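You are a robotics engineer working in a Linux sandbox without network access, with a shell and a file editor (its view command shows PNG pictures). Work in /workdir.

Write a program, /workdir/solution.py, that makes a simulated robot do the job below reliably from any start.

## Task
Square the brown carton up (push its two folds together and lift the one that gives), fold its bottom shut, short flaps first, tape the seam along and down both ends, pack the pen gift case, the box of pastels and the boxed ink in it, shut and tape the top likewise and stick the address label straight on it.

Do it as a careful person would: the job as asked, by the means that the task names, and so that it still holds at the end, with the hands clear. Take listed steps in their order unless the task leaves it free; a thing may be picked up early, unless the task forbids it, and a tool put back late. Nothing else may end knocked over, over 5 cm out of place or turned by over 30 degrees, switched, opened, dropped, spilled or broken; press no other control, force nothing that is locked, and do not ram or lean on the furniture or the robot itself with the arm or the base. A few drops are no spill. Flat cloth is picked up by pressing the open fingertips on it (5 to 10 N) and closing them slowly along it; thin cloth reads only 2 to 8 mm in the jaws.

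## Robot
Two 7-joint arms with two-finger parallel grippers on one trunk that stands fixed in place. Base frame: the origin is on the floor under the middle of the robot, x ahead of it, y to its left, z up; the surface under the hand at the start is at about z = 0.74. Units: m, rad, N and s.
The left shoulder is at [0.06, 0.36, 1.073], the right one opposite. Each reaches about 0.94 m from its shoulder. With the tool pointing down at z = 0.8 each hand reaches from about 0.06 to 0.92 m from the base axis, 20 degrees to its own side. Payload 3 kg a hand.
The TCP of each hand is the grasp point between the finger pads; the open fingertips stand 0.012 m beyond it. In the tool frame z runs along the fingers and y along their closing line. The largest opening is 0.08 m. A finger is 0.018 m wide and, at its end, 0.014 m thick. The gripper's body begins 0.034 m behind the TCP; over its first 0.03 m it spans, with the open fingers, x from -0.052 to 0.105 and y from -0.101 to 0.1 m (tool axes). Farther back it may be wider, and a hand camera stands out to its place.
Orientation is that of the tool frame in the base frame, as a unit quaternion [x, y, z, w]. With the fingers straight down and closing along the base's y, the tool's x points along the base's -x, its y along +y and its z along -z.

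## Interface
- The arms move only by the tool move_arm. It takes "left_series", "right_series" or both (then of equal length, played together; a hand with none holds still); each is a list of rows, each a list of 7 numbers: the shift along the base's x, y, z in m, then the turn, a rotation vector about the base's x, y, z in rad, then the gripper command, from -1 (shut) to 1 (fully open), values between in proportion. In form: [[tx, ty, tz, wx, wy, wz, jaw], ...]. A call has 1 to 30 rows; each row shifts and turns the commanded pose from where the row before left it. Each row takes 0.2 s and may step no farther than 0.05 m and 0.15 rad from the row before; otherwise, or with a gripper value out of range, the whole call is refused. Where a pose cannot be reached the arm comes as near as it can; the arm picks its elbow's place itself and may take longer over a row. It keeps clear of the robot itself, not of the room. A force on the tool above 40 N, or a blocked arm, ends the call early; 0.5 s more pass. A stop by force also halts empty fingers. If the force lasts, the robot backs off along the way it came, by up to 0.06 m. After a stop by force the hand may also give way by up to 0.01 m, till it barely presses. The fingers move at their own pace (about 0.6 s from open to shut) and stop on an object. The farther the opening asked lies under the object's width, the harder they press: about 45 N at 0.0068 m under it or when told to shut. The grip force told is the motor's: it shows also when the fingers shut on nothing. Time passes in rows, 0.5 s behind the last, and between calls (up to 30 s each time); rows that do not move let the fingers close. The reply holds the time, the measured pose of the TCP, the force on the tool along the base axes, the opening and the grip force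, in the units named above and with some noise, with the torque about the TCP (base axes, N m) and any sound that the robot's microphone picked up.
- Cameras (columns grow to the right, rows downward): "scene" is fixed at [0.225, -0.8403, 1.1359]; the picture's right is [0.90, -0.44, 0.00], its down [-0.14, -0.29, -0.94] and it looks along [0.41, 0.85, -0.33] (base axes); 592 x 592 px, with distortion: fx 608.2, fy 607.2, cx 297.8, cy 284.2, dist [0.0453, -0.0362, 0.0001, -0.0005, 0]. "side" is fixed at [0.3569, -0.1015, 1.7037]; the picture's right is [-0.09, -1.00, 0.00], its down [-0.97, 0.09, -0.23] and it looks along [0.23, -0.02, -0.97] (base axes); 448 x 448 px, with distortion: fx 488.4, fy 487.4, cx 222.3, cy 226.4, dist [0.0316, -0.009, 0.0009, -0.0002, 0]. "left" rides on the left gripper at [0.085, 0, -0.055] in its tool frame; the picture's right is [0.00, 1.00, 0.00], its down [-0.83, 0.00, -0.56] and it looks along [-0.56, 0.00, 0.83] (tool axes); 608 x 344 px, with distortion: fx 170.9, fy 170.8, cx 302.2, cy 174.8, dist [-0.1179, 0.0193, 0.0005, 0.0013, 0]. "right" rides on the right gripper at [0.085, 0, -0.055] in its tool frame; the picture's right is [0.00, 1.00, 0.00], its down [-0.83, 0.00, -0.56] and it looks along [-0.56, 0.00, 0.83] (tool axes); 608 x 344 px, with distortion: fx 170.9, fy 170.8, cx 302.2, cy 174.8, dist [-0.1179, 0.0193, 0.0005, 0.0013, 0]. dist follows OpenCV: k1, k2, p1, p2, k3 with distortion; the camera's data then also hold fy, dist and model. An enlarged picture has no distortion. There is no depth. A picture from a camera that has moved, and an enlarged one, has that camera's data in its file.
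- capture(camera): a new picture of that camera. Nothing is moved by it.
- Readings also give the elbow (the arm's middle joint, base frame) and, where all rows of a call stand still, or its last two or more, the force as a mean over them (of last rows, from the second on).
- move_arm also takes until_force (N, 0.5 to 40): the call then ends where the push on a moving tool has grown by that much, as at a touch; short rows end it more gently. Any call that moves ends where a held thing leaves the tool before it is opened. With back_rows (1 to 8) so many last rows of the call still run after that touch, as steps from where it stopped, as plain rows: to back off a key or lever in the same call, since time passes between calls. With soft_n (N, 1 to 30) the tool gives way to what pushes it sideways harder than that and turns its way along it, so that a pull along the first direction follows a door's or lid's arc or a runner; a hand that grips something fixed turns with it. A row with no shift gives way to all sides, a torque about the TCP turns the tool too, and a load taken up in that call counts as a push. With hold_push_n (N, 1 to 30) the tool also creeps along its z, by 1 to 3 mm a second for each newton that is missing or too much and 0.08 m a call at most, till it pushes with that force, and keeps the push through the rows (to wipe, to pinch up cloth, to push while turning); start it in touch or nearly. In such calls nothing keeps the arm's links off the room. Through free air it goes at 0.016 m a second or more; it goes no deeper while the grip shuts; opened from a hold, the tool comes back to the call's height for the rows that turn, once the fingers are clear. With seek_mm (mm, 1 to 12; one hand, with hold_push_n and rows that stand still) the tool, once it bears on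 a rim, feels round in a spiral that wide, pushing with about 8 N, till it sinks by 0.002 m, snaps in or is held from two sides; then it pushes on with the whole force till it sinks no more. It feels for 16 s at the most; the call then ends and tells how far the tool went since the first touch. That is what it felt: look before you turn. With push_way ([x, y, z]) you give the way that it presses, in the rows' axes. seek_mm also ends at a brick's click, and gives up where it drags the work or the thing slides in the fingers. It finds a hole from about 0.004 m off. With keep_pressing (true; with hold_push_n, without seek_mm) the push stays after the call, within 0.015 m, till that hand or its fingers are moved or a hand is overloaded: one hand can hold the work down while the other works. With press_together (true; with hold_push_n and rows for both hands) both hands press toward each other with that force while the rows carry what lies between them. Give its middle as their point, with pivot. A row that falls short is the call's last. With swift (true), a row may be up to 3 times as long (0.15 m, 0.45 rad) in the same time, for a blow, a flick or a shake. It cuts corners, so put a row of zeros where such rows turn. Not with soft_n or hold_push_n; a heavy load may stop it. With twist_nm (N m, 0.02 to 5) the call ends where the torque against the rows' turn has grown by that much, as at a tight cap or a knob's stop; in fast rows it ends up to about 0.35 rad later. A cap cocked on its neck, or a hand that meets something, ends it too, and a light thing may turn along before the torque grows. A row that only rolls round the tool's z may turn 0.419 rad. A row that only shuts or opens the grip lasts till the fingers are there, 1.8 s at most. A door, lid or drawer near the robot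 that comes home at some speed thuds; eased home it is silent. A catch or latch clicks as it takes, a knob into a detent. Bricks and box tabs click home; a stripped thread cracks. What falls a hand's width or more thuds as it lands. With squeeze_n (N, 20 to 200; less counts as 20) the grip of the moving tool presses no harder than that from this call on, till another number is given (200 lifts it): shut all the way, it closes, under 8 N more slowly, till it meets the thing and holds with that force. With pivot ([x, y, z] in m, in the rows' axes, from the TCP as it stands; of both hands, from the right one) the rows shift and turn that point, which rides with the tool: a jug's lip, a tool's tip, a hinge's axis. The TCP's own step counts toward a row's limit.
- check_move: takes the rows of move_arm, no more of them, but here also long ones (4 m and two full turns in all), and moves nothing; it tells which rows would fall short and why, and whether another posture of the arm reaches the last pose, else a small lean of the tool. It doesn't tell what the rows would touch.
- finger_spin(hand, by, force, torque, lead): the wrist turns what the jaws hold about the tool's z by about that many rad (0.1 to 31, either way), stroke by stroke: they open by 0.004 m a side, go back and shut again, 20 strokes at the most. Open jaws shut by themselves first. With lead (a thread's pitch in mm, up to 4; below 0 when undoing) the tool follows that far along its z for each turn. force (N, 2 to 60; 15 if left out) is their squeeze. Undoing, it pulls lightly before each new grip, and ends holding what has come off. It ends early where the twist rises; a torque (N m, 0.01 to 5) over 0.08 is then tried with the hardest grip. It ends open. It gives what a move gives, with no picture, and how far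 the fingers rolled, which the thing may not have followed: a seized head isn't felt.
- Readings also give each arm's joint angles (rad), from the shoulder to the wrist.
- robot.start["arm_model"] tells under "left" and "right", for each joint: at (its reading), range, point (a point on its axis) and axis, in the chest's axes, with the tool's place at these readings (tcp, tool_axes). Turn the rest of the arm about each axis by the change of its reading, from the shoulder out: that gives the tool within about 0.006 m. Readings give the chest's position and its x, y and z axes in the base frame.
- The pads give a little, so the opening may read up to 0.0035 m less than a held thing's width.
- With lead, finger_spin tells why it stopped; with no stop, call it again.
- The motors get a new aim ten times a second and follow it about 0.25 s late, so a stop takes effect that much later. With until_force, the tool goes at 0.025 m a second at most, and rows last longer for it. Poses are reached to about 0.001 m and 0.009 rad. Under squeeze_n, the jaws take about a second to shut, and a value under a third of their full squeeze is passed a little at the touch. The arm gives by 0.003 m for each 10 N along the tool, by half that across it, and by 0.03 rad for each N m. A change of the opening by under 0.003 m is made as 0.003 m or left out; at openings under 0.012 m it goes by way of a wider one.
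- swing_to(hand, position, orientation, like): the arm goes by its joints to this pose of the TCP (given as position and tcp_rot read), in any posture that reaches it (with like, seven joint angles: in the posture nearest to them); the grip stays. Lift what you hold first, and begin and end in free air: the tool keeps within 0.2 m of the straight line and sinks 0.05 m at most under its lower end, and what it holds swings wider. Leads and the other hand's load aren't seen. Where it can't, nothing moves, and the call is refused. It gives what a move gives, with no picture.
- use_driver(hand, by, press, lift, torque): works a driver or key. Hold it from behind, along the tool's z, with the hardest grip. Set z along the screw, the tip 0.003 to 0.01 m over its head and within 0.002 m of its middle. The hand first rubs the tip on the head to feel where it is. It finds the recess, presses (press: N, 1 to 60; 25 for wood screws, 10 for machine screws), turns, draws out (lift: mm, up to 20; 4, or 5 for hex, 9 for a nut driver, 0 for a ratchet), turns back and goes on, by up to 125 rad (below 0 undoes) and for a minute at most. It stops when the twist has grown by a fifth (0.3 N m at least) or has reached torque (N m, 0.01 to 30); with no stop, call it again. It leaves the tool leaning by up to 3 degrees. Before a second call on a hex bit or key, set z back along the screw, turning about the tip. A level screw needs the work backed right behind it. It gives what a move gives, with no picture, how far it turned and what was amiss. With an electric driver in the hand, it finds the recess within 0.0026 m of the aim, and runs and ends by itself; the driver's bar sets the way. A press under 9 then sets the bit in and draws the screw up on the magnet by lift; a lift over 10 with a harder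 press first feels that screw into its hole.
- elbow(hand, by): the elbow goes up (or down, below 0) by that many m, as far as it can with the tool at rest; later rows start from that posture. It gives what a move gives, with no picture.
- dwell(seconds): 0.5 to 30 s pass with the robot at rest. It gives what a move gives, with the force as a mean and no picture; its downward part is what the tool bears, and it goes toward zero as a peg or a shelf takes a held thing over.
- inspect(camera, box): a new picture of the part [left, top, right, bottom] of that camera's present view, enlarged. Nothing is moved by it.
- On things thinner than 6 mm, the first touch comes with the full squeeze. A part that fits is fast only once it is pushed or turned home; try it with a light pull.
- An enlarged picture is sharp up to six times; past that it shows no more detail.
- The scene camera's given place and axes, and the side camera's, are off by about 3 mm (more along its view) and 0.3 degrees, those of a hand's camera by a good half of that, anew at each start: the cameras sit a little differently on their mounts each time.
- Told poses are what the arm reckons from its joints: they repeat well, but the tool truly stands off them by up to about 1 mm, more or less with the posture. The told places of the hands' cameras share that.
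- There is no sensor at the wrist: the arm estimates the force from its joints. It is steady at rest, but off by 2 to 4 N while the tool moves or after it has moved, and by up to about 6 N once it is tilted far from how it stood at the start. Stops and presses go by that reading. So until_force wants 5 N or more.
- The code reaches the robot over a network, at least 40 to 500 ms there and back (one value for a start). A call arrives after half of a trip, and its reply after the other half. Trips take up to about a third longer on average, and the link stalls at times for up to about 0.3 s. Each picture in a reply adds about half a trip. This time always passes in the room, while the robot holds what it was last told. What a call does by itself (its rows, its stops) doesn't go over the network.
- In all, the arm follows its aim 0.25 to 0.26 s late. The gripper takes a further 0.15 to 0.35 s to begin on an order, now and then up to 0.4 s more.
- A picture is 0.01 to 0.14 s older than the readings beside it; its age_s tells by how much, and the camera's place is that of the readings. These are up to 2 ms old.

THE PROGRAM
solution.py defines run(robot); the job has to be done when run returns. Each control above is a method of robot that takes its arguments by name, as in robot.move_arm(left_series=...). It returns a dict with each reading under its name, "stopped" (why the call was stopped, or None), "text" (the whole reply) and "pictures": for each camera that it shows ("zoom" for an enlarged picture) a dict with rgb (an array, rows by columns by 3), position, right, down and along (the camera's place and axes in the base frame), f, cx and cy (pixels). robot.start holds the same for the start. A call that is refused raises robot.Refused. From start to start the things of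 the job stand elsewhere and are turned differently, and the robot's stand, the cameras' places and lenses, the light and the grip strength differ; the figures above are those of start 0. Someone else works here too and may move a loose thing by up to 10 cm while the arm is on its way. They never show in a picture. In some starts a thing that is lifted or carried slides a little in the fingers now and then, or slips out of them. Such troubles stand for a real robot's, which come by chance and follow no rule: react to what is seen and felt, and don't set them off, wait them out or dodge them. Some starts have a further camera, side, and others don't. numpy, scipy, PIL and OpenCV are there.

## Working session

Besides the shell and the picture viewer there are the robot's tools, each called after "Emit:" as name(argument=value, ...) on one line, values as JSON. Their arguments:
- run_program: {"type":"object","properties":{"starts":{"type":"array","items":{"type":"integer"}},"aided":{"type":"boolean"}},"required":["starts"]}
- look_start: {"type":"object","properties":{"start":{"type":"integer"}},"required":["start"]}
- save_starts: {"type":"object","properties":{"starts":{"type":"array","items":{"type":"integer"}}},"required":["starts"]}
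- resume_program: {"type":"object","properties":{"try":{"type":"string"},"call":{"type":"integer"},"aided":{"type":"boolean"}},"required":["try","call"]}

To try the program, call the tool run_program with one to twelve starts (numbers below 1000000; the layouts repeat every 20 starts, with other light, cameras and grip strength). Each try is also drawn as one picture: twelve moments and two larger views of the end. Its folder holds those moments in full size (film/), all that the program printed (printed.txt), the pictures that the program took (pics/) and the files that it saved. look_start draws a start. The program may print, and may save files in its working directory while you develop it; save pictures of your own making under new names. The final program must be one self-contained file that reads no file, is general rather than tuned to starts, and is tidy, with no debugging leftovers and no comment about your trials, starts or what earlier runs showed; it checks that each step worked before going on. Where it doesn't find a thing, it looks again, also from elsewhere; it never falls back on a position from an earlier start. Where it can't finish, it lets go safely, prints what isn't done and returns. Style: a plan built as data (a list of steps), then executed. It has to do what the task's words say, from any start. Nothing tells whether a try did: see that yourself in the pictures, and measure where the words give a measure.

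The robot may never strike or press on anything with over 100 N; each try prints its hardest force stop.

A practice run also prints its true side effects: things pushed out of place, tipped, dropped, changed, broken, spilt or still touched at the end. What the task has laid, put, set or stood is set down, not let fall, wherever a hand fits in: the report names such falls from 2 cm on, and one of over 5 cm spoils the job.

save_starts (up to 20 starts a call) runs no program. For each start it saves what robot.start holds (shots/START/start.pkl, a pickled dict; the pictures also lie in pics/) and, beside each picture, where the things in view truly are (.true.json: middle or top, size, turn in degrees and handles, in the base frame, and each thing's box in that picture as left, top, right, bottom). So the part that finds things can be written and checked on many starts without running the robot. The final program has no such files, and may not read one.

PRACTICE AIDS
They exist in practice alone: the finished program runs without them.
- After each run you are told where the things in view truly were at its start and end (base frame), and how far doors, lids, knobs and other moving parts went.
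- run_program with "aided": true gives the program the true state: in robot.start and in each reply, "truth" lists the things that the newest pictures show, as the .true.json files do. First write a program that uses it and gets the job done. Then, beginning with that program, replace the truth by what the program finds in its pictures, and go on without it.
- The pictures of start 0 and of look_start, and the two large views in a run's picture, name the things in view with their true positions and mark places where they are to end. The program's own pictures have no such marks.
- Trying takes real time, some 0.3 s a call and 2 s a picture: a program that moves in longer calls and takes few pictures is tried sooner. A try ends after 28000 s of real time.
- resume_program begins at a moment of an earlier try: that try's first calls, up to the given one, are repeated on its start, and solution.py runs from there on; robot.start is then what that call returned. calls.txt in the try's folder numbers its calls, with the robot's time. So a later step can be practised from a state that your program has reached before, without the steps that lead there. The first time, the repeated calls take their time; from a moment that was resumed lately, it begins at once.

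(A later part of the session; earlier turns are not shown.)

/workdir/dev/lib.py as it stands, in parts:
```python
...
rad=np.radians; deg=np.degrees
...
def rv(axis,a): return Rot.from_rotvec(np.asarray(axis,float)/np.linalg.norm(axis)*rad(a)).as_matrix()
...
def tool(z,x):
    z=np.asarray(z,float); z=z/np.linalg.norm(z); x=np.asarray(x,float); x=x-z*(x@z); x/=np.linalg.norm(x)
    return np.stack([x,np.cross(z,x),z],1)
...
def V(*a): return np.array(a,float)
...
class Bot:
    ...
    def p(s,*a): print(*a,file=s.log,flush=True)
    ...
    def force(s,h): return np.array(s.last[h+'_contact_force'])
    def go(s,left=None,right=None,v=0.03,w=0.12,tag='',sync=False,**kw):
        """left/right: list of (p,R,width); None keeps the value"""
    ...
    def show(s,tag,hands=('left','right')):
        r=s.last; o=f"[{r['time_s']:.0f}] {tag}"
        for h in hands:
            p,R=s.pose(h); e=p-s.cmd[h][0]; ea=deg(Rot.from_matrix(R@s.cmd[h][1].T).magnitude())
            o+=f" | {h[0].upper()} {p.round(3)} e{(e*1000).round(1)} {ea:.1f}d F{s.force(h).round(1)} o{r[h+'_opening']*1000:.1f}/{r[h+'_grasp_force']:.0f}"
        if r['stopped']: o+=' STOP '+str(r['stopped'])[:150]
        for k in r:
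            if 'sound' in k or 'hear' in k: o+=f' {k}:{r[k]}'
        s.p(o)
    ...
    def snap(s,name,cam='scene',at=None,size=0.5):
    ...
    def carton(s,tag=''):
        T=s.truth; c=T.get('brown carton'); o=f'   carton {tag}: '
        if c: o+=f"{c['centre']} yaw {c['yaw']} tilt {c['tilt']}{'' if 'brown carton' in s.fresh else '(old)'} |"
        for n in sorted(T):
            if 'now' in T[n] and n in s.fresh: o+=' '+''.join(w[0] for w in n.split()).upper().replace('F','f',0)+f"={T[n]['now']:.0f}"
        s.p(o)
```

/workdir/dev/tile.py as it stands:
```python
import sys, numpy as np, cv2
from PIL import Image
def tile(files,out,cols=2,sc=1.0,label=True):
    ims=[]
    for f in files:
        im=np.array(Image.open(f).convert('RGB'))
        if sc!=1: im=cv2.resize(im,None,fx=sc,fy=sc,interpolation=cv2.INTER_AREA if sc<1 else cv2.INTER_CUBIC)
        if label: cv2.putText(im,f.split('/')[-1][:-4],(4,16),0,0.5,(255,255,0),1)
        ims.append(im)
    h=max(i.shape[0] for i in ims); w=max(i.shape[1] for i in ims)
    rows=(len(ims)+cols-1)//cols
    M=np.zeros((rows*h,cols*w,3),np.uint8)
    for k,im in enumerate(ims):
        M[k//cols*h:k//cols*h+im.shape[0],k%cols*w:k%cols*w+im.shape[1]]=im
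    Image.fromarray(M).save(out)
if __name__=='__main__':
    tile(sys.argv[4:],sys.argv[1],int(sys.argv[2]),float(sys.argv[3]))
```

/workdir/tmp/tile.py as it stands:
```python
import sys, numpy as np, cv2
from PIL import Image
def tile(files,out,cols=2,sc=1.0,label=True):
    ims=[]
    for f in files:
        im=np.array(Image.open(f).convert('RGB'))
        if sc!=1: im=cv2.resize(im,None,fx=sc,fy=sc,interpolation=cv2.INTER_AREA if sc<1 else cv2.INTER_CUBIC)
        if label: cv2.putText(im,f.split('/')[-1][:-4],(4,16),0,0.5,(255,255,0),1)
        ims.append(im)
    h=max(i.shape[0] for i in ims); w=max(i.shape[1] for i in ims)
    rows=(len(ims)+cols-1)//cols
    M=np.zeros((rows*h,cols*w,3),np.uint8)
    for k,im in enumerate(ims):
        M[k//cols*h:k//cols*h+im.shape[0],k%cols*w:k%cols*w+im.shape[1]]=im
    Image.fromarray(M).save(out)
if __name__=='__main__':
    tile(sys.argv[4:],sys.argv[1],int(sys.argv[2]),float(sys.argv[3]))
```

Emit:
run_program(starts=[9], aided=true)

```text
start 9: the program ran to its end; ended at 23 s after 18 calls; force stops 2, the hardest at 43 N; side effects: none; picture: runs/005_start9/film.png
truly, at the start (base frame, m): brown carton middle [0.54, -0.17, 0.742], turned -90.0 degrees; pen gift case middle [0.45, 0.075, 0.753], turned -93.0 degrees; brown carton inside top [0.498, -0.17, 0.813], turned -90.0 degrees; box of pastels middle [0.563, 0.166, 0.752], turned -178.0 degrees; boxed ink middle [0.54, 0.01, 0.766], turned -84.0 degrees; address label middle [0.66, 0.1, 0.815], turned -90.0 degrees; brown carton back wall middle [0.54, -0.31, 0.751], turned to 178.0 degrees (shut 90.0, open 0.0); brown carton back bottom flap middle [0.456, -0.31, 0.751], turned to 0.0 degrees (shut 90.0, open 0.0); brown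 carton right wall middle [0.54, -0.345, 0.744], turned to 2.0 degrees (shut 90.0, open 0.0); brown carton right bottom flap middle [0.46, -0.345, 0.744], turned to -0.0 degrees (shut 90.0, open 0.0); brown carton back top flap middle [0.624, -0.31, 0.751], turned to 0.0 degrees (shut 90.0, open 0.0); brown carton front bottom flap middle [0.456, -0.17, 0.742], turned to 0.0 degrees (shut 90.0, open 0.0); brown carton left wall middle [0.54, -0.135, 0.748], turned to 2.0 degrees (shut 90.0, open 0.0); brown carton right top flap middle [0.62, -0.345, 0.744], turned to -0.0 degrees (shut 90.0, open 0.0); brown carton left bottom flap middle [0.46, -0.135, 0.748], turned to 0.0 degrees (shut 90.0, open 0.0); brown carton front top flap middle [0.624, -0.17, 0.742], turned to 0.0 degrees (shut 90.0, open 0.0)
truly, at the end (base frame, m): brown carton middle [0.543, -0.134, 0.742], turned -90.0 degrees; pen gift case middle [0.45, 0.075, 0.753], turned -93.0 degrees; brown carton inside top [0.501, -0.134, 0.813], turned -90.0 degrees; box of pastels middle [0.563, 0.166, 0.752], turned -178.0 degrees; boxed ink middle [0.54, 0.014, 0.766], turned -87.0 degrees; address label middle [0.66, 0.1, 0.815], turned -90.0 degrees; brown carton left wall middle [0.543, -0.099, 0.748], turned to 2.0 degrees (shut 90.0, open 0.0); brown carton left top flap middle [0.623, -0.1, 0.748], turned to -0.2 degrees (shut 90.0, open 0.0); brown carton left bottom flap middle [0.463, -0.099, 0.749], turned to -0.9 degrees (shut 90.0, open 0.0); brown carton front top flap middle [0.626, -0.135, 0.742], turned to 0.2 degrees (shut 90.0, open 0.0); brown carton front bottom flap middle [0.459, -0.134, 0.742], turned to 0.2 degrees (shut 90.0, open 0.0); brown carton right wall middle [0.541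, -0.31, 0.744], turned to 2.0 degrees (shut 90.0, open 0.0); brown carton back wall middle [0.541, -0.274, 0.751], turned to 178.0 degrees (shut 90.0, open 0.0); brown carton right top flap middle [0.621, -0.31, 0.744], turned to 0.1 degrees (shut 90.0, open 0.0); brown carton right bottom flap middle [0.461, -0.309, 0.744], turned to 0.1 degrees (shut 90.0, open 0.0); brown carton back top flap middle [0.625, -0.275, 0.75], turned to 0.3 degrees (shut 90.0, open 0.0)
truly, parts that move: brown carton back wall turns from 90 (shut) to 0 (open) degrees: 178 at the start, 178 to 178 on the way, 178 at the end; brown carton back bottom flap turns from 90 (shut) to 0 (open) degrees: 0 at the start, 0 to 0 on the way, 0 at the end; brown carton right wall turns from 90 (shut) to 0 (open) degrees: 2 at the start, 2 to 2 on the way, 2 at the end; brown carton right bottom flap turns from 90 (shut) to 0 (open) degrees: -0 at the start, -0 to 0.1 on the way, 0.1 at the end; brown carton back top flap turns from 90 (shut) to 0 (open) degrees: 0 at the start, 0 to 0.3 on the way, 0.3 at the end; brown carton front bottom flap turns from 90 (shut) to 0 (open) degrees: 0 at the start, 0 to 0.2 on the way, 0.2 at the end; brown carton left wall turns from 90 (shut) to 0 (open) degrees: 2 at the start, 2 to 2 on the way, 2 at the end; brown carton right top flap turns from 90 (shut) to 0 (open) degrees: -0 at the start, -0 to 0.1 on the way, 0.1 at the end
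```

```bash
cd /workdir; cat > /workdir/dev/see <<'E'
#!/bin/bash
# see [cols] [scale] [run]
R=${3:-$(ls -d /workdir/runs/* | tail -1)}
echo $R; cut -c1-260 $R/log.txt; grep -A12 Traceback $R/printed.txt
ls $R/s[0-9]*.png >/dev/null 2>&1 && python3 /workdir/dev/tile.py /workdir/tmp/v.png ${1:-4} ${2:-0.75} $R/s[0-9]*.png
E
chmod +x dev/see; dev/see 2 1
```

```text
/workdir/runs/005_start9
[[-0.      1.      0.    ]
 [ 0.9397  0.     -0.342 ]
 [-0.342   0.     -0.9397]]
[4]  | L [ 0.54  -0.044  0.876] e[-0.1 -0.6  0.2] 0.4d F[0.1 1.2 0.2] o50.0/0 | R [ 0.539 -0.434  0.875] e[-0.6 -0.9 -0.1] 0.2d F[-1.8 -0.3 -0.4] o50.0/0
[6] down | L [ 0.54  -0.043  0.764] e[0. 0. 0.] 0.0d F[ 0.5 -0.6  1.4] o50.0/0 | R [ 0.54  -0.434  0.762] e[0. 0. 0.] 0.0d F[-1.3 -0.5 -1.4] o50.0/0 STOP stopped in row 6 (left hand): the force on the tool passed its limit at 40 N (the readings are from after 
   carton : [0.54, -0.17, 0.742] yaw -90.0 tilt 0 | BBF=0 BTF=0 BW=178 LBF=0 LTF=0 LW=2 RBF=-0 RTF=-0 RW=2
[8] in | L [ 0.54  -0.051  0.755] e[ 0.  -0.4 -0.4] 0.0d F[0.5 1.9 1.5] o50.0/0 | R [ 0.54  -0.425  0.755] e[0.  0.2 0.1] 0.0d F[-0.5 -0.1 -1.4] o50.0/0
[9] in | R [ 0.54  -0.423  0.755] e[-0.1  0.3  0.4] 0.0d F[ 0.1 -0.5  0.6] o50.0/0
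   carton : [0.54, -0.17, 0.742] yaw -90.0 tilt 0 | BBF=0 BTF=0 BW=178 LBF=0 LTF=0 LW=2 RBF=-0 RTF=-0 RW=2
[10] in | R [ 0.54  -0.422  0.755] e[-0.1  0.1  0.2] 0.0d F[-0.3 -0.2  0.5] o50.0/0
   carton : [0.541, -0.168, 0.742] yaw -90.0 tilt 0 | BBF=0 BTF=0 BW=178 FBF=0 LBF=0 LTF=0 LW=2 RBF=-0 RTF=-0 RW=2
[11] in | R [ 0.54  -0.421  0.756] e[-0.1 -0.2  0.5] 0.0d F[-1.  -1.7  0.4] o50.0/0
   carton : [0.541, -0.167, 0.742] yaw -90.0 tilt 0 | BBF=0 BTF=0 BW=178 FBF=0 LBF=0 LTF=0 LW=2 RBF=-0 RTF=-0 RW=2
[12] in | R [ 0.54  -0.42   0.756] e[-0.1 -0.7  0.7] 0.0d F[-0.8 -2.8  0.2] o50.0/0
   carton : [0.541, -0.166, 0.742] yaw -90.0 tilt 0 | BBF=0 BTF=0 BW=178 FBF=0 LBF=0 LTF=0 LW=2 RBF=-0 RTF=-0 RW=2
[13] in | R [ 0.54  -0.419  0.756] e[ 0.3 -1.4  1. ] 0.0d F[-1.2 -4.4  0.3] o50.0/0
   carton : [0.541, -0.165, 0.742] yaw -90.0 tilt 0 | BBF=0 BTF=0 BW=178 FBF=0 LBF=0 LTF=0 LW=2 RBF=-0 RTF=-0 RW=2
[15] arc5 | R [ 0.54  -0.418  0.763] e[-0.4 -1.3  0.6] 0.0d F[-1.7 -3.8 -2.4] o50.0/0
[15]  | L [ 0.54  -0.05   0.756] e[-0.2  0.7  0. ] 0.1d F[0.1 4.7 3.5] o50.0/0
   carton : [0.541, -0.165, 0.744] yaw -90.0 tilt 1 | BBF=0 BTF=0 BW=178 FBF=0 LBF=0 LTF=0 LW=2 RBF=-0 RTF=-0 RW=2
[16] arc10 | R [ 0.54  -0.417  0.775] e[ 0.5 -1.2  0.5] 0.1d F[-2.4 -4.5 -2. ] o50.0/0
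[16]  | L [ 0.54  -0.05   0.756] e[-0.1  0.9  0.2] 0.1d F[0.3 5.  3.2] o50.0/0
   carton : [0.541, -0.164, 0.748] yaw -90.0 tilt 3 | BBF=0 BTF=0 BW=178 FBF=0 LBF=0 LTF=0 LW=2 RBF=-0 RTF=-0 RW=2
[18] arc20 | R [ 0.54  -0.412  0.799] e[ 0.  -2.9  1.2] 0.2d F[-0.9 -9.2 -1. ] o50.0/0
[18]  | L [ 0.54  -0.048  0.757] e[0.5 2.5 1. ] 0.1d F[0.5 8.1 4.9] o50.0/0
   carton : [0.541, -0.161, 0.755] yaw -90.0 tilt 7 | BTF=0 BW=178 FBF=0 FTF=0 LBF=0 LTF=0 LW=2 RBF=-0 RTF=-0 RW=2
[19] arc30 | R [ 0.54  -0.404  0.821] e[ 0.5 -5.4  1.3] 0.4d F[ -1.4 -16.5   2.1] o50.0/0
[19]  | L [ 0.541 -0.047  0.758] e[1.1 3.8 1.7] 0.3d F[ 0.3 11.4  6.3] o50.0/0
   carton : [0.542, -0.156, 0.761] yaw -90.0 tilt 11 | BTF=0 BW=178 FBF=0 FTF=0 LBF=0 LTF=0 LW=2 RBF=-0 RTF=-0 RW=2
[21] arc45 | R [ 0.541 -0.387  0.853] e[  0.9 -10.3   3.9] 0.6d F[ -1.  -25.4   6.7] o50.0/0
[21]  | L [ 0.542 -0.044  0.76 ] e[2.5 6.9 4. ] 0.6d F[ 0.5 17.5 11.4] o50.0/0
   carton : [0.542, -0.144, 0.771] yaw -90.0 tilt 16 | BTF=0 BW=178 FBF=0 FTF=0 LBF=0 LTF=0 LW=2 RBF=-0 RTF=-0 RW=2
[22] arc60 | R [ 0.542 -0.374  0.868] e[0. 0. 0.] 0.0d F[-1.1 -1.2  0.2] o50.0/0 STOP stopped in row 5 (right hand): the force on the tool passed its limit at 43 N (the readings are from after the stop); the commanded pose is now the me
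[22]  | L [ 0.543 -0.041  0.764] e[ 3.1 10.   7.7] 0.7d F[0.6 1.1 1.2] o50.0/0 STOP stopped in row 5 (right hand): the force on the tool passed its limit at 43 N (the readings are from after the stop); the commanded pose is now the me
   carton : [0.543, -0.134, 0.742] yaw -90.0 tilt 0 | BTF=0 BW=178 FBF=0 FTF=0 LBF=-1 LTF=-0 LW=2 RBF=0 RTF=0 RW=2
```

View /workdir/tmp/v.png

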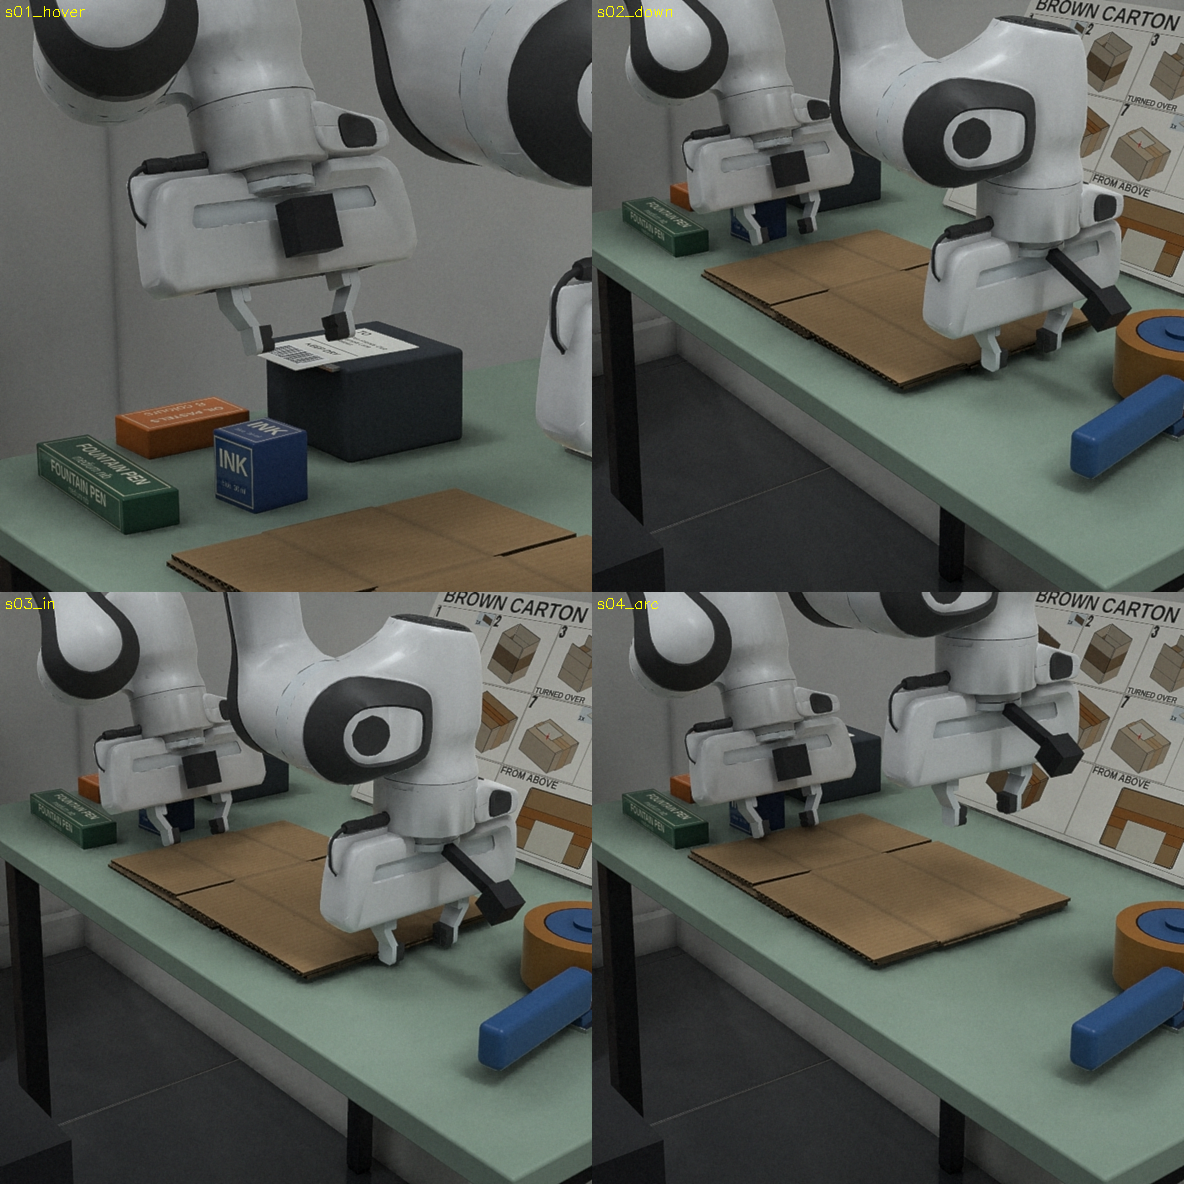

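```bash
cd /workdir; cat > solution.py <<'E'
import sys; sys.path.insert(0,'/workdir/dev')
from lib import *
def run(robot):
    b=Bot(robot)
    c=b.truth['brown carton']; C=V(*c['centre']); a=rad(c['yaw']); u=V(np.cos(a),np.sin(a),0); v=np.cross(Z,u)
    fl=C-0.105*u; fr=C+0.245*u; cr=C+0.105*u
    b.snap('foldR',at=fr-0.06*v,size=0.14)
    b.snap('edge',at=cr-0.12*v-0.04*u,size=0.14)
    RL=rv(v,-3)@tool(-Z,u); RR=rv(v,-10)@tool(-Z,u)
    b.p(RL[:,2],RR[:,2])
    tipL=fl-0.016*u; tipL[2]=0.744; tipR=fr+0.018*u; tipR[2]=0.744
    pL=tipL-0.012*RL[:,2]; pR=tipR-0.012*RR[:,2]
    b.go(left=(pL+V(0,0,.12),RL,0.05),right=(pR+V(0,0,.12),RR,0.05))
    b.go(left=(pL+0.01*Z,),right=(pR+0.01*Z,),v=0.02,tag='down')
    b.go(left=(pL-0.01*Z,),v=0.002,tag='touch',until_force=6)
    b.go(right=(pR-0.01*Z,),v=0.002,tag='touch',until_force=6)
    b.go(right=(b.cmd['right'][0]+0.002*Z,),v=0.002,tag='up')
    b.snap('down',at=C+0.07*u,size=0.6); b.carton()
    b.go(left=(b.cmd['left'][0]+0.008*u,),right=(b.cmd['right'][0]-0.008*u,),v=0.003,tag='in')
    for i in range(9):
        r=b.go(right=(b.cmd['right'][0]-0.002*u,),v=0.003,tag='in'); b.show('',['left']); b.carton()
        if abs(b.force('right')@u)>30 or r['stopped']: break
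    b.snap('in',at=C+0.07*u,size=0.6)
E
```

```text
(no output)
```

Emit:
run_program(starts=[9], aided=true)

```text
start 9: the program ran to its end; ended at 24 s after 19 calls; force stops 0; side effects: parcel is still touched; parcel back is still touched; parcel left is still touched; picture: runs/006_start9/film.png
truly, at the start (base frame, m): brown carton middle [0.54, -0.17, 0.742], turned -90.0 degrees; pen gift case middle [0.45, 0.075, 0.753], turned -93.0 degrees; brown carton inside top [0.498, -0.17, 0.813], turned -90.0 degrees; box of pastels middle [0.563, 0.166, 0.752], turned -178.0 degrees; boxed ink middle [0.54, 0.01, 0.766], turned -84.0 degrees; address label middle [0.66, 0.1, 0.815], turned -90.0 degrees; brown carton back wall middle [0.54, -0.31, 0.751], turned to 178.0 degrees (shut 90.0, open 0.0); brown carton back bottom flap middle [0.456, -0.31, 0.751], turned to 0.0 degrees (shut 90.0, open 0.0); brown carton right wall middle [0.54, -0.345, 0.744], turned to 2.0 degrees (shut 90.0, open 0.0); brown carton right bottom flap middle [0.46, -0.345, 0.744], turned to -0.0 degrees (shut 90.0, open 0.0); brown carton back top flap middle [0.624, -0.31, 0.751], turned to 0.0 degrees (shut 90.0, open 0.0); brown carton front bottom flap middle [0.456, -0.17, 0.742], turned to 0.0 degrees (shut 90.0, open 0.0); brown carton left wall middle [0.54, -0.135, 0.748], turned to 2.0 degrees (shut 90.0, open 0.0); brown carton right top flap middle [0.62, -0.345, 0.744], turned to -0.0 degrees (shut 90.0, open 0.0); brown carton left bottom flap middle [0.46, -0.135, 0.748], turned to 0.0 degrees (shut 90.0, open 0.0); brown carton front top flap middle [0.624, -0.17, 0.742], turned to 0.0 degrees (shut 90.0, open 0.0)
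truly, at the end (base frame, m): brown carton middle [0.541, -0.162, 0.742], turned -90.0 degrees; pen gift case middle [0.45, 0.075, 0.753], turned -93.0 degrees; brown carton inside top [0.499, -0.162, 0.814], turned -90.0 degrees; box of pastels middle [0.563, 0.166, 0.752], turned -178.0 degrees; boxed ink middle [0.54, 0.01, 0.766], turned -84.0 degrees; address label middle [0.66, 0.1, 0.815], turned -90.0 degrees; brown carton right wall middle [0.54, -0.338, 0.744], turned to 2.0 degrees (shut 90.0, open 0.0); brown carton left wall middle [0.541, -0.127, 0.748], turned to 2.0 degrees (shut 90.0, open 0.0); brown carton right bottom flap middle [0.46, -0.337, 0.744], turned to -0.0 degrees (shut 90.0, open 0.0); brown carton left top flap middle [0.621, -0.128, 0.748], turned to 0.0 degrees (shut 90.0, open 0.0); brown carton right top flap middle [0.62, -0.338, 0.744], turned to -0.0 degrees (shut 90.0, open 0.0); brown carton left bottom flap middle [0.461, -0.127, 0.748], turned to 0.0 degrees (shut 90.0, open 0.0); brown carton back wall middle [0.54, -0.302, 0.751], turned to 178.0 degrees (shut 90.0, open 0.0); brown carton back bottom flap middle [0.456, -0.302, 0.751], turned to 0.0 degrees (shut 90.0, open 0.0); brown carton back top flap middle [0.624, -0.303, 0.751], turned to 0.0 degrees (shut 90.0, open 0.0); brown carton front top flap middle [0.625, -0.163, 0.742], turned to 0.0 degrees (shut 90.0, open 0.0)
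truly, parts that move: brown carton back wall turns from 90 (shut) to 0 (open) degrees: 178 at the start, 178 to 178 on the way, 178 at the end; brown carton back bottom flap turns from 90 (shut) to 0 (open) degrees: 0 at the start, 0 to 0 on the way, 0 at the end; brown carton right wall turns from 90 (shut) to 0 (open) degrees: 2 at the start, 2 to 2 on the way, 2 at the end; brown carton right bottom flap turns from 90 (shut) to 0 (open) degrees: -0 at the start, -0 to -0 on the way, -0 at the end; brown carton back top flap turns from 90 (shut) to 0 (open) degrees: 0 at the start, 0 to 0 on the way, 0 at the end; brown carton front bottom flap turns from 90 (shut) to 0 (open) degrees: 0 at the start, 0 to 0 on the way, 0 at the end; brown carton left wall turns from 90 (shut) to 0 (open) degrees: 2 at the start, 2 to 2 on the way, 2 at the end; brown carton right top flap turns from 90 (shut) to 0 (open) degrees: -0 at the start, -0 to -0 on the way, -0 at the end
```

```bash
cd /workdir; dev/see 2 1
```

```text
/workdir/runs/006_start9
[ 0.     -0.0523 -0.9986] [ 0.     -0.1736 -0.9848]
[5]  | L [ 0.54  -0.049  0.876] e[-0.4 -0.7  0.2] 0.3d F[0.3 0.7 0.6] o50.0/0 | R [ 0.54  -0.431  0.877] e[-0.2 -0.4  1.1] 0.1d F[-2.1 -1.7 -0.7] o50.0/0
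[7] down | L [ 0.54  -0.048  0.766] e[-0.2 -0.1 -0.2] 0.3d F[-0.1 -1.2 -1.2] o50.0/0 | R [ 0.54  -0.431  0.766] e[-0.4  0.2  0.5] 0.3d F[-0.4 -0.5 -1. ] o50.0/0
[10] touch | L [ 0.54  -0.049  0.752] e[0. 0. 0.] 0.0d F[-0.2 -0.1  0.5] o50.0/0 STOP stopped in row 10 (left hand): the force on the tool changed by as much as was asked; the commanded pose now lies on the row's line, as far along as t
[12] touch | R [ 0.54  -0.431  0.754] e[0. 0. 0.] 0.0d F[-2.  -0.8  1.2] o50.0/0 STOP stopped in row 9 (right hand): the force on the tool changed by as much as was asked; the commanded pose now lies on the row's line, as far along as t
[13] up | R [ 0.54  -0.431  0.756] e[ 0.1  0.1 -0.4] 0.0d F[-1.1 -1.5 -0.5] o50.0/0
   carton : [0.54, -0.17, 0.742] yaw -90.0 tilt 0 | BBF=0 BW=178 FTF=0 LBF=0 LTF=0 LW=2 RBF=-0 RTF=-0 RW=2
[15] in | L [ 0.54  -0.056  0.752] e[0.3 1.2 0.2] 0.2d F[-0.5  3.5 -1. ] o50.0/0 | R [ 0.539 -0.423  0.756] e[-0.4 -0.4 -0.4] 0.1d F[-1.5 -3.4 -2. ] o50.0/0
[16] in | R [ 0.539 -0.423  0.755] e[-0.5 -1.8 -0.6] 0.1d F[-1.1 -7.4 -0.4] o50.0/0
[16]  | L [ 0.54  -0.055  0.752] e[ 0.8  1.9 -0.1] 0.2d F[-0.1  6.7 -0.4] o50.0/0
   carton : [0.54, -0.17, 0.742] yaw -90.0 tilt 0 | BBF=0 BTF=0 BW=178 FTF=0 LBF=0 LTF=0 LW=2 RBF=-0 RTF=-0 RW=2
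[17] in | R [ 0.539 -0.422  0.755] e[-0.2 -3.3 -0.8] 0.1d F[-1.4 -9.  -0.4] o50.0/0
[17]  | L [ 0.54  -0.054  0.752] e[ 0.9  2.4 -0.1] 0.3d F[-0.2  7.7  0.2] o50.0/0
   carton : [0.54, -0.169, 0.742] yaw -90.0 tilt 0 | BBF=0 BTF=0 BW=178 FTF=0 LBF=0 LTF=0 LW=2 RBF=-0 RTF=-0 RW=2
[18] in | R [ 0.539 -0.421  0.755] e[-0.4 -4.2 -0.7] 0.1d F[ -0.9 -11.9  -1.2] o50.0/0
[18]  | L [ 0.541 -0.054  0.752] e[1.  3.3 0.2] 0.4d F[-0.2  9.9  1. ] o50.0/0
   carton : [0.54, -0.168, 0.742] yaw -90.0 tilt 0 | BBF=0 BTF=0 BW=178 FTF=0 LBF=0 LTF=0 LW=2 RBF=-0 RTF=-0 RW=2
[19] in | R [ 0.539 -0.42   0.755] e[-0.2 -5.1 -0.5] 0.3d F[ -1.1 -14.4   0.1] o50.0/0
[19]  | L [ 0.541 -0.053  0.752] e[1.2 4.  0.3] 0.4d F[-0.4 11.1  1.8] o50.0/0
   carton : [0.541, -0.167, 0.742] yaw -90.0 tilt 0 | BBF=0 BTF=0 BW=178 FTF=0 LBF=0 LTF=0 LW=2 RBF=-0 RTF=-0 RW=2
[20] in | R [ 0.539 -0.419  0.755] e[-0.1 -6.3 -0.6] 0.3d F[ -1.4 -16.7   0. ] o50.0/0
[20]  | L [ 0.541 -0.052  0.752] e[1.4 5.3 0.2] 0.5d F[-0.2 13.7  2.5] o50.0/0
   carton : [0.541, -0.166, 0.742] yaw -90.0 tilt 0 | BBF=0 BTF=0 BW=178 FTF=0 LBF=0 LTF=0 LW=2 RBF=-0 RTF=-0 RW=2
[21] in | R [ 0.538 -0.418  0.755] e[-1.1 -7.  -0.7] 0.4d F[ -1.5 -18.6  -0.4] o50.0/0
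[21]  | L [ 0.541 -0.051  0.752] e[1.6 6.1 0.3] 0.5d F[ 0.  15.5  3.3] o50.0/0
   carton : [0.541, -0.165, 0.742] yaw -90.0 tilt 0 | BBF=0 BTF=0 BW=178 FTF=0 LBF=0 LTF=0 LW=2 RBF=-0 RTF=-0 RW=2
[22] in | R [ 0.539 -0.417  0.756] e[-0.8 -8.1 -0.4] 0.5d F[ -1.9 -21.5  -0.3] o50.0/0
[22]  | L [ 0.542 -0.05   0.752] e[1.9 7.1 0. ] 0.7d F[ 0.7 17.1  3.1] o50.0/0
   carton : [0.541, -0.164, 0.742] yaw -90.0 tilt 0 | BBF=0 BTF=0 BW=178 FTF=0 LBF=0 LTF=0 LW=2 RBF=-0 RTF=-0 RW=2
[23] in | R [ 0.539 -0.416  0.755] e[-0.4 -9.1 -0.6] 0.5d F[ -1.  -23.5   0. ] o50.0/0
[23]  | L [ 0.542 -0.049  0.752] e[2.  7.8 0.1] 0.7d F[-0.2 19.2  4.3] o50.0/1
   carton : [0.541, -0.163, 0.742] yaw -90.0 tilt 0 | BBF=0 BTF=0 BW=178 FTF=0 LBF=0 LTF=0 LW=2 RBF=-0 RTF=-0 RW=2
[24] in | R [ 0.539 -0.415  0.755] e[ -0.3 -10.1  -0.5] 0.5d F[ -2.2 -24.6   0.5] o50.0/0
[24]  | L [ 0.542 -0.048  0.752] e[2.1 8.9 0.1] 0.7d F[ 0.  20.9  3.7] o50.0/0
   carton : [0.541, -0.162, 0.742] yaw -90.0 tilt 0 | BBF=0 BTF=0 BW=178 FTF=0 LBF=0 LTF=0 LW=2 RBF=-0 RTF=-0 RW=2
```

View /workdir/tmp/v.png

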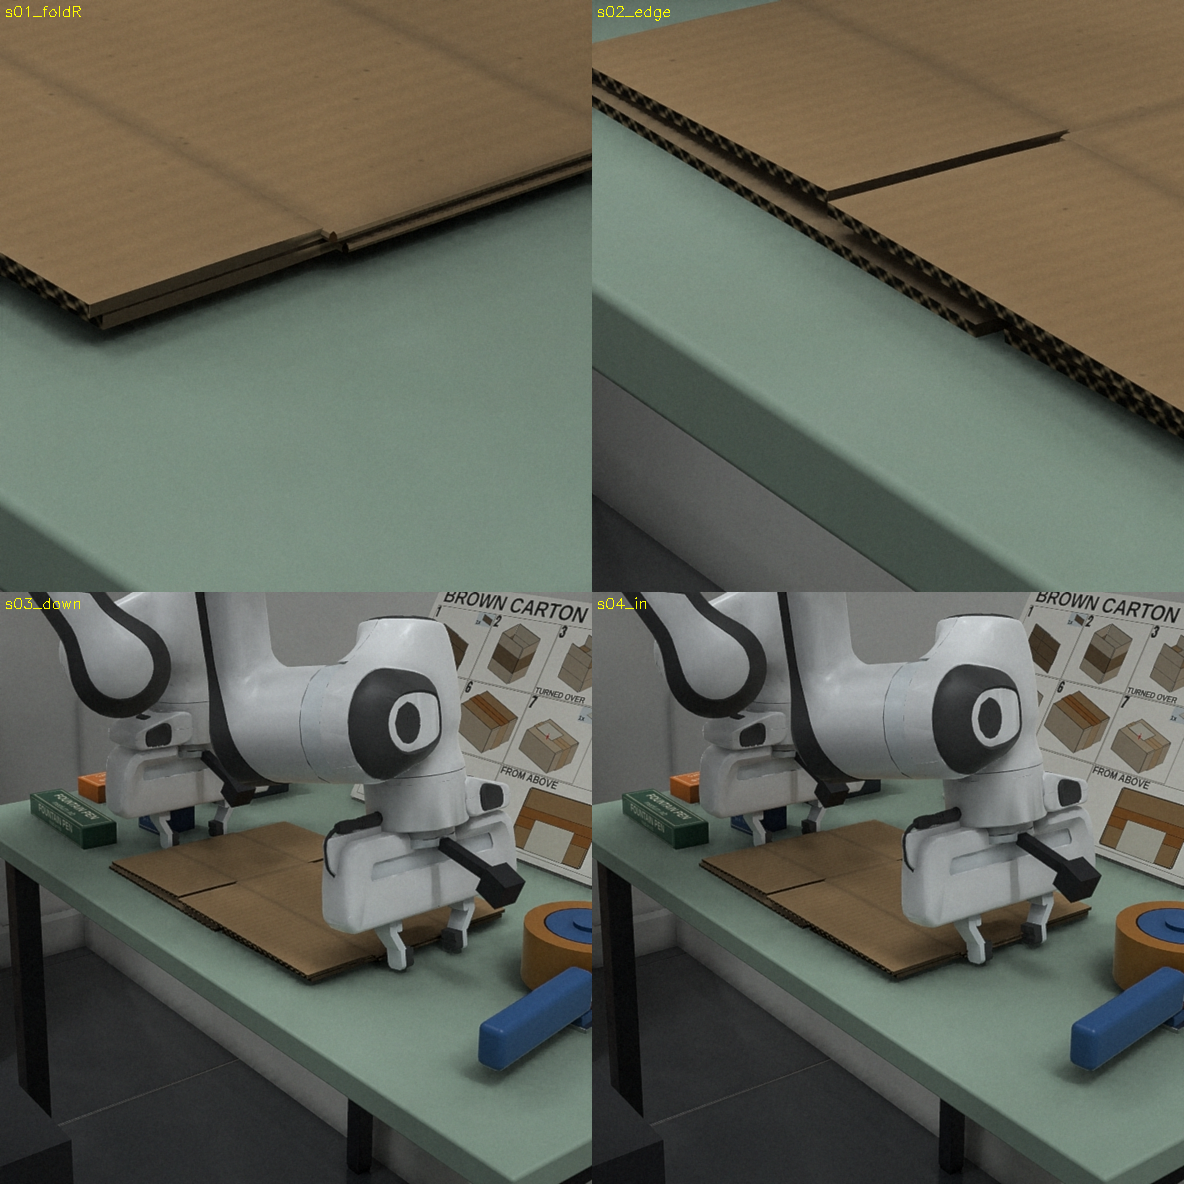

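```bash
cd /workdir; cat > solution.py <<'E'
import sys; sys.path.insert(0,'/workdir/dev')
from lib import *
def run(robot):
    b=Bot(robot); u=-Y
    b.p(list(robot.start.keys()))
    for i in range(6):
        r=b.go(right=(b.cmd['right'][0]+0.004*Z,),v=0.003,tag='up'); b.show('',['left']); b.carton()
        if r['stopped']: break
    b.snap('in',at=V(.54,-.24,.75),size=0.6)
E
```

```text
(no output)
```

Emit:
resume_program(try="006_start9", call=18, aided=true)

```text
start 9: the program ran to its end; ended at 32 s after 8 calls; force stops 0; side effects: parcel is still touched; parcel right is still touched; parcel back is still touched; parcel left is still touched; picture: runs/007_start9/film.png
truly, at the start (base frame, m): brown carton middle [0.54, -0.17, 0.742], turned -90.0 degrees; pen gift case middle [0.45, 0.075, 0.753], turned -93.0 degrees; brown carton inside top [0.498, -0.17, 0.813], turned -90.0 degrees; box of pastels middle [0.563, 0.166, 0.752], turned -178.0 degrees; boxed ink middle [0.54, 0.01, 0.766], turned -84.0 degrees; address label middle [0.66, 0.1, 0.815], turned -90.0 degrees; brown carton back wall middle [0.54, -0.31, 0.751], turned to 178.0 degrees (shut 90.0, open 0.0); brown carton back bottom flap middle [0.456, -0.31, 0.751], turned to 0.0 degrees (shut 90.0, open 0.0); brown carton right wall middle [0.54, -0.345, 0.744], turned to 2.0 degrees (shut 90.0, open 0.0); brown carton right bottom flap middle [0.46, -0.345, 0.744], turned to -0.0 degrees (shut 90.0, open 0.0); brown carton back top flap middle [0.624, -0.31, 0.751], turned to 0.0 degrees (shut 90.0, open 0.0); brown carton front bottom flap middle [0.456, -0.17, 0.742], turned to 0.0 degrees (shut 90.0, open 0.0); brown carton left wall middle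 [0.54, -0.135, 0.748], turned to 2.0 degrees (shut 90.0, open 0.0); brown carton right top flap middle [0.62, -0.345, 0.744], turned to -0.0 degrees (shut 90.0, open 0.0); brown carton left bottom flap middle [0.46, -0.135, 0.748], turned to 0.0 degrees (shut 90.0, open 0.0); brown carton front top flap middle [0.624, -0.17, 0.742], turned to 0.0 degrees (shut 90.0, open 0.0)
truly, at the end (base frame, m): brown carton middle [0.541, -0.163, 0.742], turned -90.0 degrees; pen gift case middle [0.45, 0.075, 0.753], turned -93.0 degrees; brown carton inside top [0.499, -0.163, 0.813], turned -90.0 degrees; box of pastels middle [0.563, 0.166, 0.752], turned -178.0 degrees; boxed ink middle [0.54, 0.01, 0.766], turned -84.0 degrees; address label middle [0.66, 0.1, 0.815], turned -90.0 degrees; brown carton left wall middle [0.541, -0.126, 0.76], turned to 12.3 degrees (shut 90.0, open 0.0); brown carton right wall middle [0.54, -0.337, 0.757], turned to 12.3 degrees (shut 90.0, open 0.0); brown carton left top flap middle [0.621, -0.126, 0.76], turned to 0.0 degrees (shut 90.0, open 0.0); brown carton left bottom flap middle [0.461, -0.125, 0.76], turned to 0.0 degrees (shut 90.0, open 0.0); brown carton right bottom flap middle [0.46, -0.336, 0.757], turned to -0.0 degrees (shut 90.0, open 0.0); brown carton back wall middle [0.54, -0.3, 0.775], turned to 167.7 degrees (shut 90.0, open 0.0); brown carton right top flap middle [0.62, -0.337, 0.757], turned to -0.0 degrees (shut 90.0, open 0.0); brown carton back bottom flap middle [0.457, -0.299, 0.775], turned to 0.0 degrees (shut 90.0, open 0.0); brown carton back top flap middle [0.624, -0.3, 0.775], turned to 0.0 degrees (shut 90.0, open 0.0); brown carton front top flap middle [0.625, -0.163, 0.742], turned to 0.0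 degrees (shut 90.0, open 0.0)
truly, parts that move: brown carton back wall turns from 90 (shut) to 0 (open) degrees: 178 at the start, 167.7 to 178 on the way, 167.7 at the end; brown carton back bottom flap turns from 90 (shut) to 0 (open) degrees: 0 at the start, 0 to 0 on the way, 0 at the end; brown carton right wall turns from 90 (shut) to 0 (open) degrees: 2 at the start, 2 to 12.3 on the way, 12.3 at the end; brown carton right bottom flap turns from 90 (shut) to 0 (open) degrees: -0 at the start, -0 to -0 on the way, -0 at the end; brown carton back top flap turns from 90 (shut) to 0 (open) degrees: 0 at the start, 0 to 0 on the way, 0 at the end; brown carton front bottom flap turns from 90 (shut) to 0 (open) degrees: 0 at the start, 0 to 0 on the way, 0 at the end; brown carton left wall turns from 90 (shut) to 0 (open) degrees: 2 at the start, 2 to 12.3 on the way, 12.3 at the end; brown carton right top flap turns from 90 (shut) to 0 (open) degrees: -0 at the start, -0 to -0 on the way, -0 at the end
```

```bash
cd /workdir; dev/see 2 1
```

```text
/workdir/runs/007_start9
['stopped', 'text', 'time_s', 'left_position', 'left_tcp_rot', 'left_contact_force', 'left_torque', 'left_opening', 'left_grasp_force', 'left_joint angles', 'left_elbow', 'right_position', 'right_tcp_rot', 'right_contact_force', 'right_torque', 'right_opening'
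[25] up | R [ 0.539 -0.414  0.759] e[-0.1  0.6 -0.1] 0.0d F[ -0.7 -23.9  -0.6] o50.0/0
[25]  | L [ 0.542 -0.048  0.752] e[-0.1  0.4  0. ] 0.2d F[-0.1 21.8  5.2] o50.0/0
   carton : [0.541, -0.162, 0.743] yaw -90.0 tilt 1 | BBF=0 BTF=0 BW=178 FTF=0 LBF=0 LTF=0 LW=2 RBF=-0 RTF=-0 RW=2
[26] up | R [ 0.538 -0.414  0.764] e[-0.9  0.7  0.1] 0.2d F[ -1.2 -22.4   0. ] o50.0/0
[26]  | L [ 0.542 -0.048  0.752] e[-0.1  0.5  0. ] 0.2d F[-0.6 22.   4.6] o50.0/0
   carton : [0.541, -0.162, 0.744] yaw -90.0 tilt 1 | BBF=0 BTF=0 BW=178 FTF=0 LBF=0 LTF=0 LW=2 RBF=-0 RTF=-0 RW=2
[28] up | R [ 0.538 -0.414  0.767] e[-0.9  1.6  0. ] 0.2d F[ -1.7 -22.2   0.2] o50.0/0
[28]  | L [ 0.542 -0.048  0.752] e[-0.1  0.5  0. ] 0.2d F[ 1.  20.5  1.9] o50.0/0
   carton : [0.541, -0.162, 0.742] yaw -90.0 tilt 0 | BBF=0 BTF=0 BW=173 FTF=0 LBF=0 LTF=0 LW=7 RBF=-0 RTF=-0 RW=7
[29] up | R [ 0.539 -0.413  0.772] e[-0.5  2.   0.6] 0.2d F[ -0.4 -20.2   0.9] o50.0/0
[29]  | L [ 0.542 -0.048  0.752] e[0.  0.4 0. ] 0.2d F[-0.1 21.8  4.5] o50.0/1
   carton : [0.541, -0.162, 0.742] yaw -90.0 tilt 0 | BBF=0 BTF=0 BW=171 FTF=0 LBF=0 LTF=0 LW=9 RBF=-0 RTF=-0 RW=9
[30] up | R [ 0.539 -0.413  0.776] e[0.  2.2 0.3] 0.1d F[ -1.  -18.7   0.2] o50.0/0
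[30]  | L [ 0.542 -0.048  0.752] e[0.  0.2 0. ] 0.0d F[ 0.1 21.2  4.1] o50.0/0
   carton : [0.541, -0.162, 0.742] yaw -90.0 tilt 0 | BBF=0 BTF=0 BW=170 FTF=0 LBF=0 LTF=0 LW=10 RBF=-0 RTF=-0 RW=10
[31] up | R [ 0.539 -0.412  0.78 ] e[-0.1  2.6  0.8] 0.1d F[  0.2 -18.6   0.6] o50.0/0
[31]  | L [ 0.542 -0.049  0.752] e[ 0.  -0.3  0. ] 0.0d F[ 0.4 20.1  4.1] o50.0/0
   carton : [0.541, -0.163, 0.742] yaw -90.0 tilt 0 | BBF=0 BTF=0 BW=168 FTF=0 LBF=0 LTF=0 LW=12 RBF=-0 RTF=-0 RW=12
```

```bash
cd /workdir; python3 - <<'E'
import re
s=open('dev/lib.py').read()
s=s.replace("str(r['stopped'])[:150]","str(r['stopped']).replace('the force on the tool','F').replace('stopped in ','')[:48]")
s=s.replace("""            if 'now' in T[n] and n in s.fresh: o+=' '+''.join(w[0] for w in n.split()).upper().replace('F','f',0)+f"={T[n]['now']:.0f}\"""",
"""            if 'now' in T[n] and n in s.fresh and (abs(T[n]['now'])>1.5 or 'wall' in n) and n not in('back wall',): o+=' '+''.join(w[0] for w in n.split()).upper()+f"={T[n]['now']:.0f}\"""")
open('dev/lib.py','w').write(s)
E
cat > solution.py <<'E'
import sys; sys.path.insert(0,'/workdir/dev')
from lib import *
def run(robot):
    b=Bot(robot)
    c=b.truth['brown carton']; C=V(*c['centre']); a=rad(c['yaw']); u=V(np.cos(a),np.sin(a),0); v=np.cross(Z,u)
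    fl=C-0.105*u; fr=C+0.245*u; cr=C+0.105*u
    RL=rv(v,-3)@tool(-Z,-u); RR=rv(v,-15)@tool(-Z,u)
    tipL=fl-0.016*u; tipL[2]=0.744; tipR=fr+0.018*u; tipR[2]=0.745
    pL=tipL-0.012*RL[:,2]; pR=tipR-0.012*RR[:,2]
    b.go(left=(pL+V(0,0,.12),RL,0.05),right=(pR+V(0,0,.12),RR,0.05))
    b.go(left=(pL+0.004*Z,),right=(pR+0.004*Z,),v=0.02,tag='down')
    b.go(left=(pL-0.01*Z,),v=0.002,tag='touch',until_force=6)
    b.go(left=(b.cmd['left'][0]+0.010*u,),right=(pR-0.010*u,),v=0.003,tag='in')
    b.go(right=(b.cmd['right'][0]+0.008*Z,),v=0.002,tag='up'); b.carton()
    for i in range(9):
        r=b.go(left=(b.cmd['left'][0]+0.0008*u,),right=(b.cmd['right'][0]-0.0008*u,),v=0.003,tag='in'); b.carton()
        if abs(b.force('right')@u)>30 or r['stopped'] or b.truth['left wall']['now']>3: break
    b.snap('in',at=C+0.07*u,size=0.6)
E
```

```text
(no output)
```

Emit:
run_program(starts=[13], aided=true)

```text
start 13: the program ran to its end; ended at 17 s after 15 calls; force stops 0; side effects: parcel is still touched; parcel back is still touched; parcel left is still touched; picture: runs/008_start13/film.png
truly, at the start (base frame, m): brown carton middle [0.525, -0.314, 0.742], turned -65.0 degrees; pen gift case middle [0.425, -0.044, 0.753], turned -80.0 degrees; brown carton inside top [0.487, -0.331, 0.813], turned -65.0 degrees; box of pastels middle [0.574, -0.042, 0.752], turned 88.0 degrees; boxed ink middle [0.659, -0.128, 0.766], turned -26.0 degrees; address label middle [0.673, 0.021, 0.815], turned -101.0 degrees; label feeder middle [0.698, 0.016, 0.777], turned -101.0 degrees; brown carton left bottom flap middle [0.438, -0.315, 0.748], turned to 0.0 degrees (shut 90.0, open 0.0); brown carton front bottom flap middle [0.449, -0.349, 0.742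], turned to 0.0 degrees (shut 90.0, open 0.0); brown carton left wall middle [0.511, -0.282, 0.748], turned to 2.0 degrees (shut 90.0, open 0.0); brown carton back bottom flap middle [0.507, -0.476, 0.751], turned to 0.0 degrees (shut 90.0, open 0.0); brown carton left top flap middle [0.583, -0.249, 0.748], turned to 0.0 degrees (shut 90.0, open 0.0); brown carton back wall middle [0.583, -0.441, 0.751], turned to 178.0 degrees (shut 90.0, open 0.0); brown carton front top flap middle [0.602, -0.279, 0.742], turned to 0.0 degrees (shut 90.0, open 0.0); brown carton right bottom flap middle [0.525, -0.506, 0.744], turned to -0.0 degrees (shut 90.0, open 0.0); brown carton right wall middle [0.598, -0.473, 0.744], turned to 2.0 degrees (shut 90.0, open 0.0)
truly, at the end (base frame, m): brown carton middle [0.523, -0.317, 0.744], turned -65.0 degrees; pen gift case middle [0.425, -0.044, 0.753], turned -80.0 degrees; brown carton inside top [0.484, -0.333, 0.816], turned -65.0 degrees; box of pastels middle [0.574, -0.042, 0.752], turned 88.0 degrees; boxed ink middle [0.659, -0.128, 0.766], turned -26.0 degrees; address label middle [0.673, 0.021, 0.815], turned -101.0 degrees; brown carton right wall middle [0.596, -0.476, 0.751], turned to 2.0 degrees (shut 90.0, open 0.0); brown carton left wall middle [0.508, -0.285, 0.75], turned to 2.0 degrees (shut 90.0, open 0.0); brown carton left top flap middle [0.581, -0.251, 0.75], turned to 0.0 degrees (shut 90.0, open 0.0); brown carton right top flap middle [0.669, -0.442, 0.752], turned to -0.0 degrees (shut 90.0, open 0.0); brown carton back wall middle [0.581, -0.444, 0.757], turned to 178.0 degrees (shut 90.0, open 0.0); brown carton right bottom flap middle [0.523, -0.509, 0.751], turned to -0.0 degrees (shut 90.0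, open 0.0); brown carton left bottom flap middle [0.436, -0.318, 0.75], turned to 0.0 degrees (shut 90.0, open 0.0); blue tape gun middle [0.554, -0.657, 0.769], turned 7.0 degrees; brown carton back top flap middle [0.657, -0.409, 0.757], turned to 0.0 degrees (shut 90.0, open 0.0); brown carton front top flap middle [0.599, -0.282, 0.745], turned to -0.0 degrees (shut 90.0, open 0.0)
truly, parts that move: brown carton left bottom flap turns from 90 (shut) to 0 (open) degrees: 0 at the start, 0 to 0 on the way, 0 at the end; brown carton front bottom flap turns from 90 (shut) to 0 (open) degrees: 0 at the start, 0 to 0 on the way, 0 at the end; brown carton left wall turns from 90 (shut) to 0 (open) degrees: 2 at the start, 2 to 2 on the way, 2 at the end; brown carton back bottom flap turns from 90 (shut) to 0 (open) degrees: 0 at the start, 0 to 0 on the way, 0 at the end; brown carton left top flap turns from 90 (shut) to 0 (open) degrees: 0 at the start, 0 to 0 on the way, 0 at the end; brown carton back wall turns from 90 (shut) to 0 (open) degrees: 178 at the start, 178 to 178 on the way, 178 at the end; brown carton front top flap turns from 90 (shut) to 0 (open) degrees: 0 at the start, 0 to 0 on the way, -0 at the end; brown carton right bottom flap turns from 90 (shut) to 0 (open) degrees: -0 at the start, -0 to -0 on the way, -0 at the end
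```

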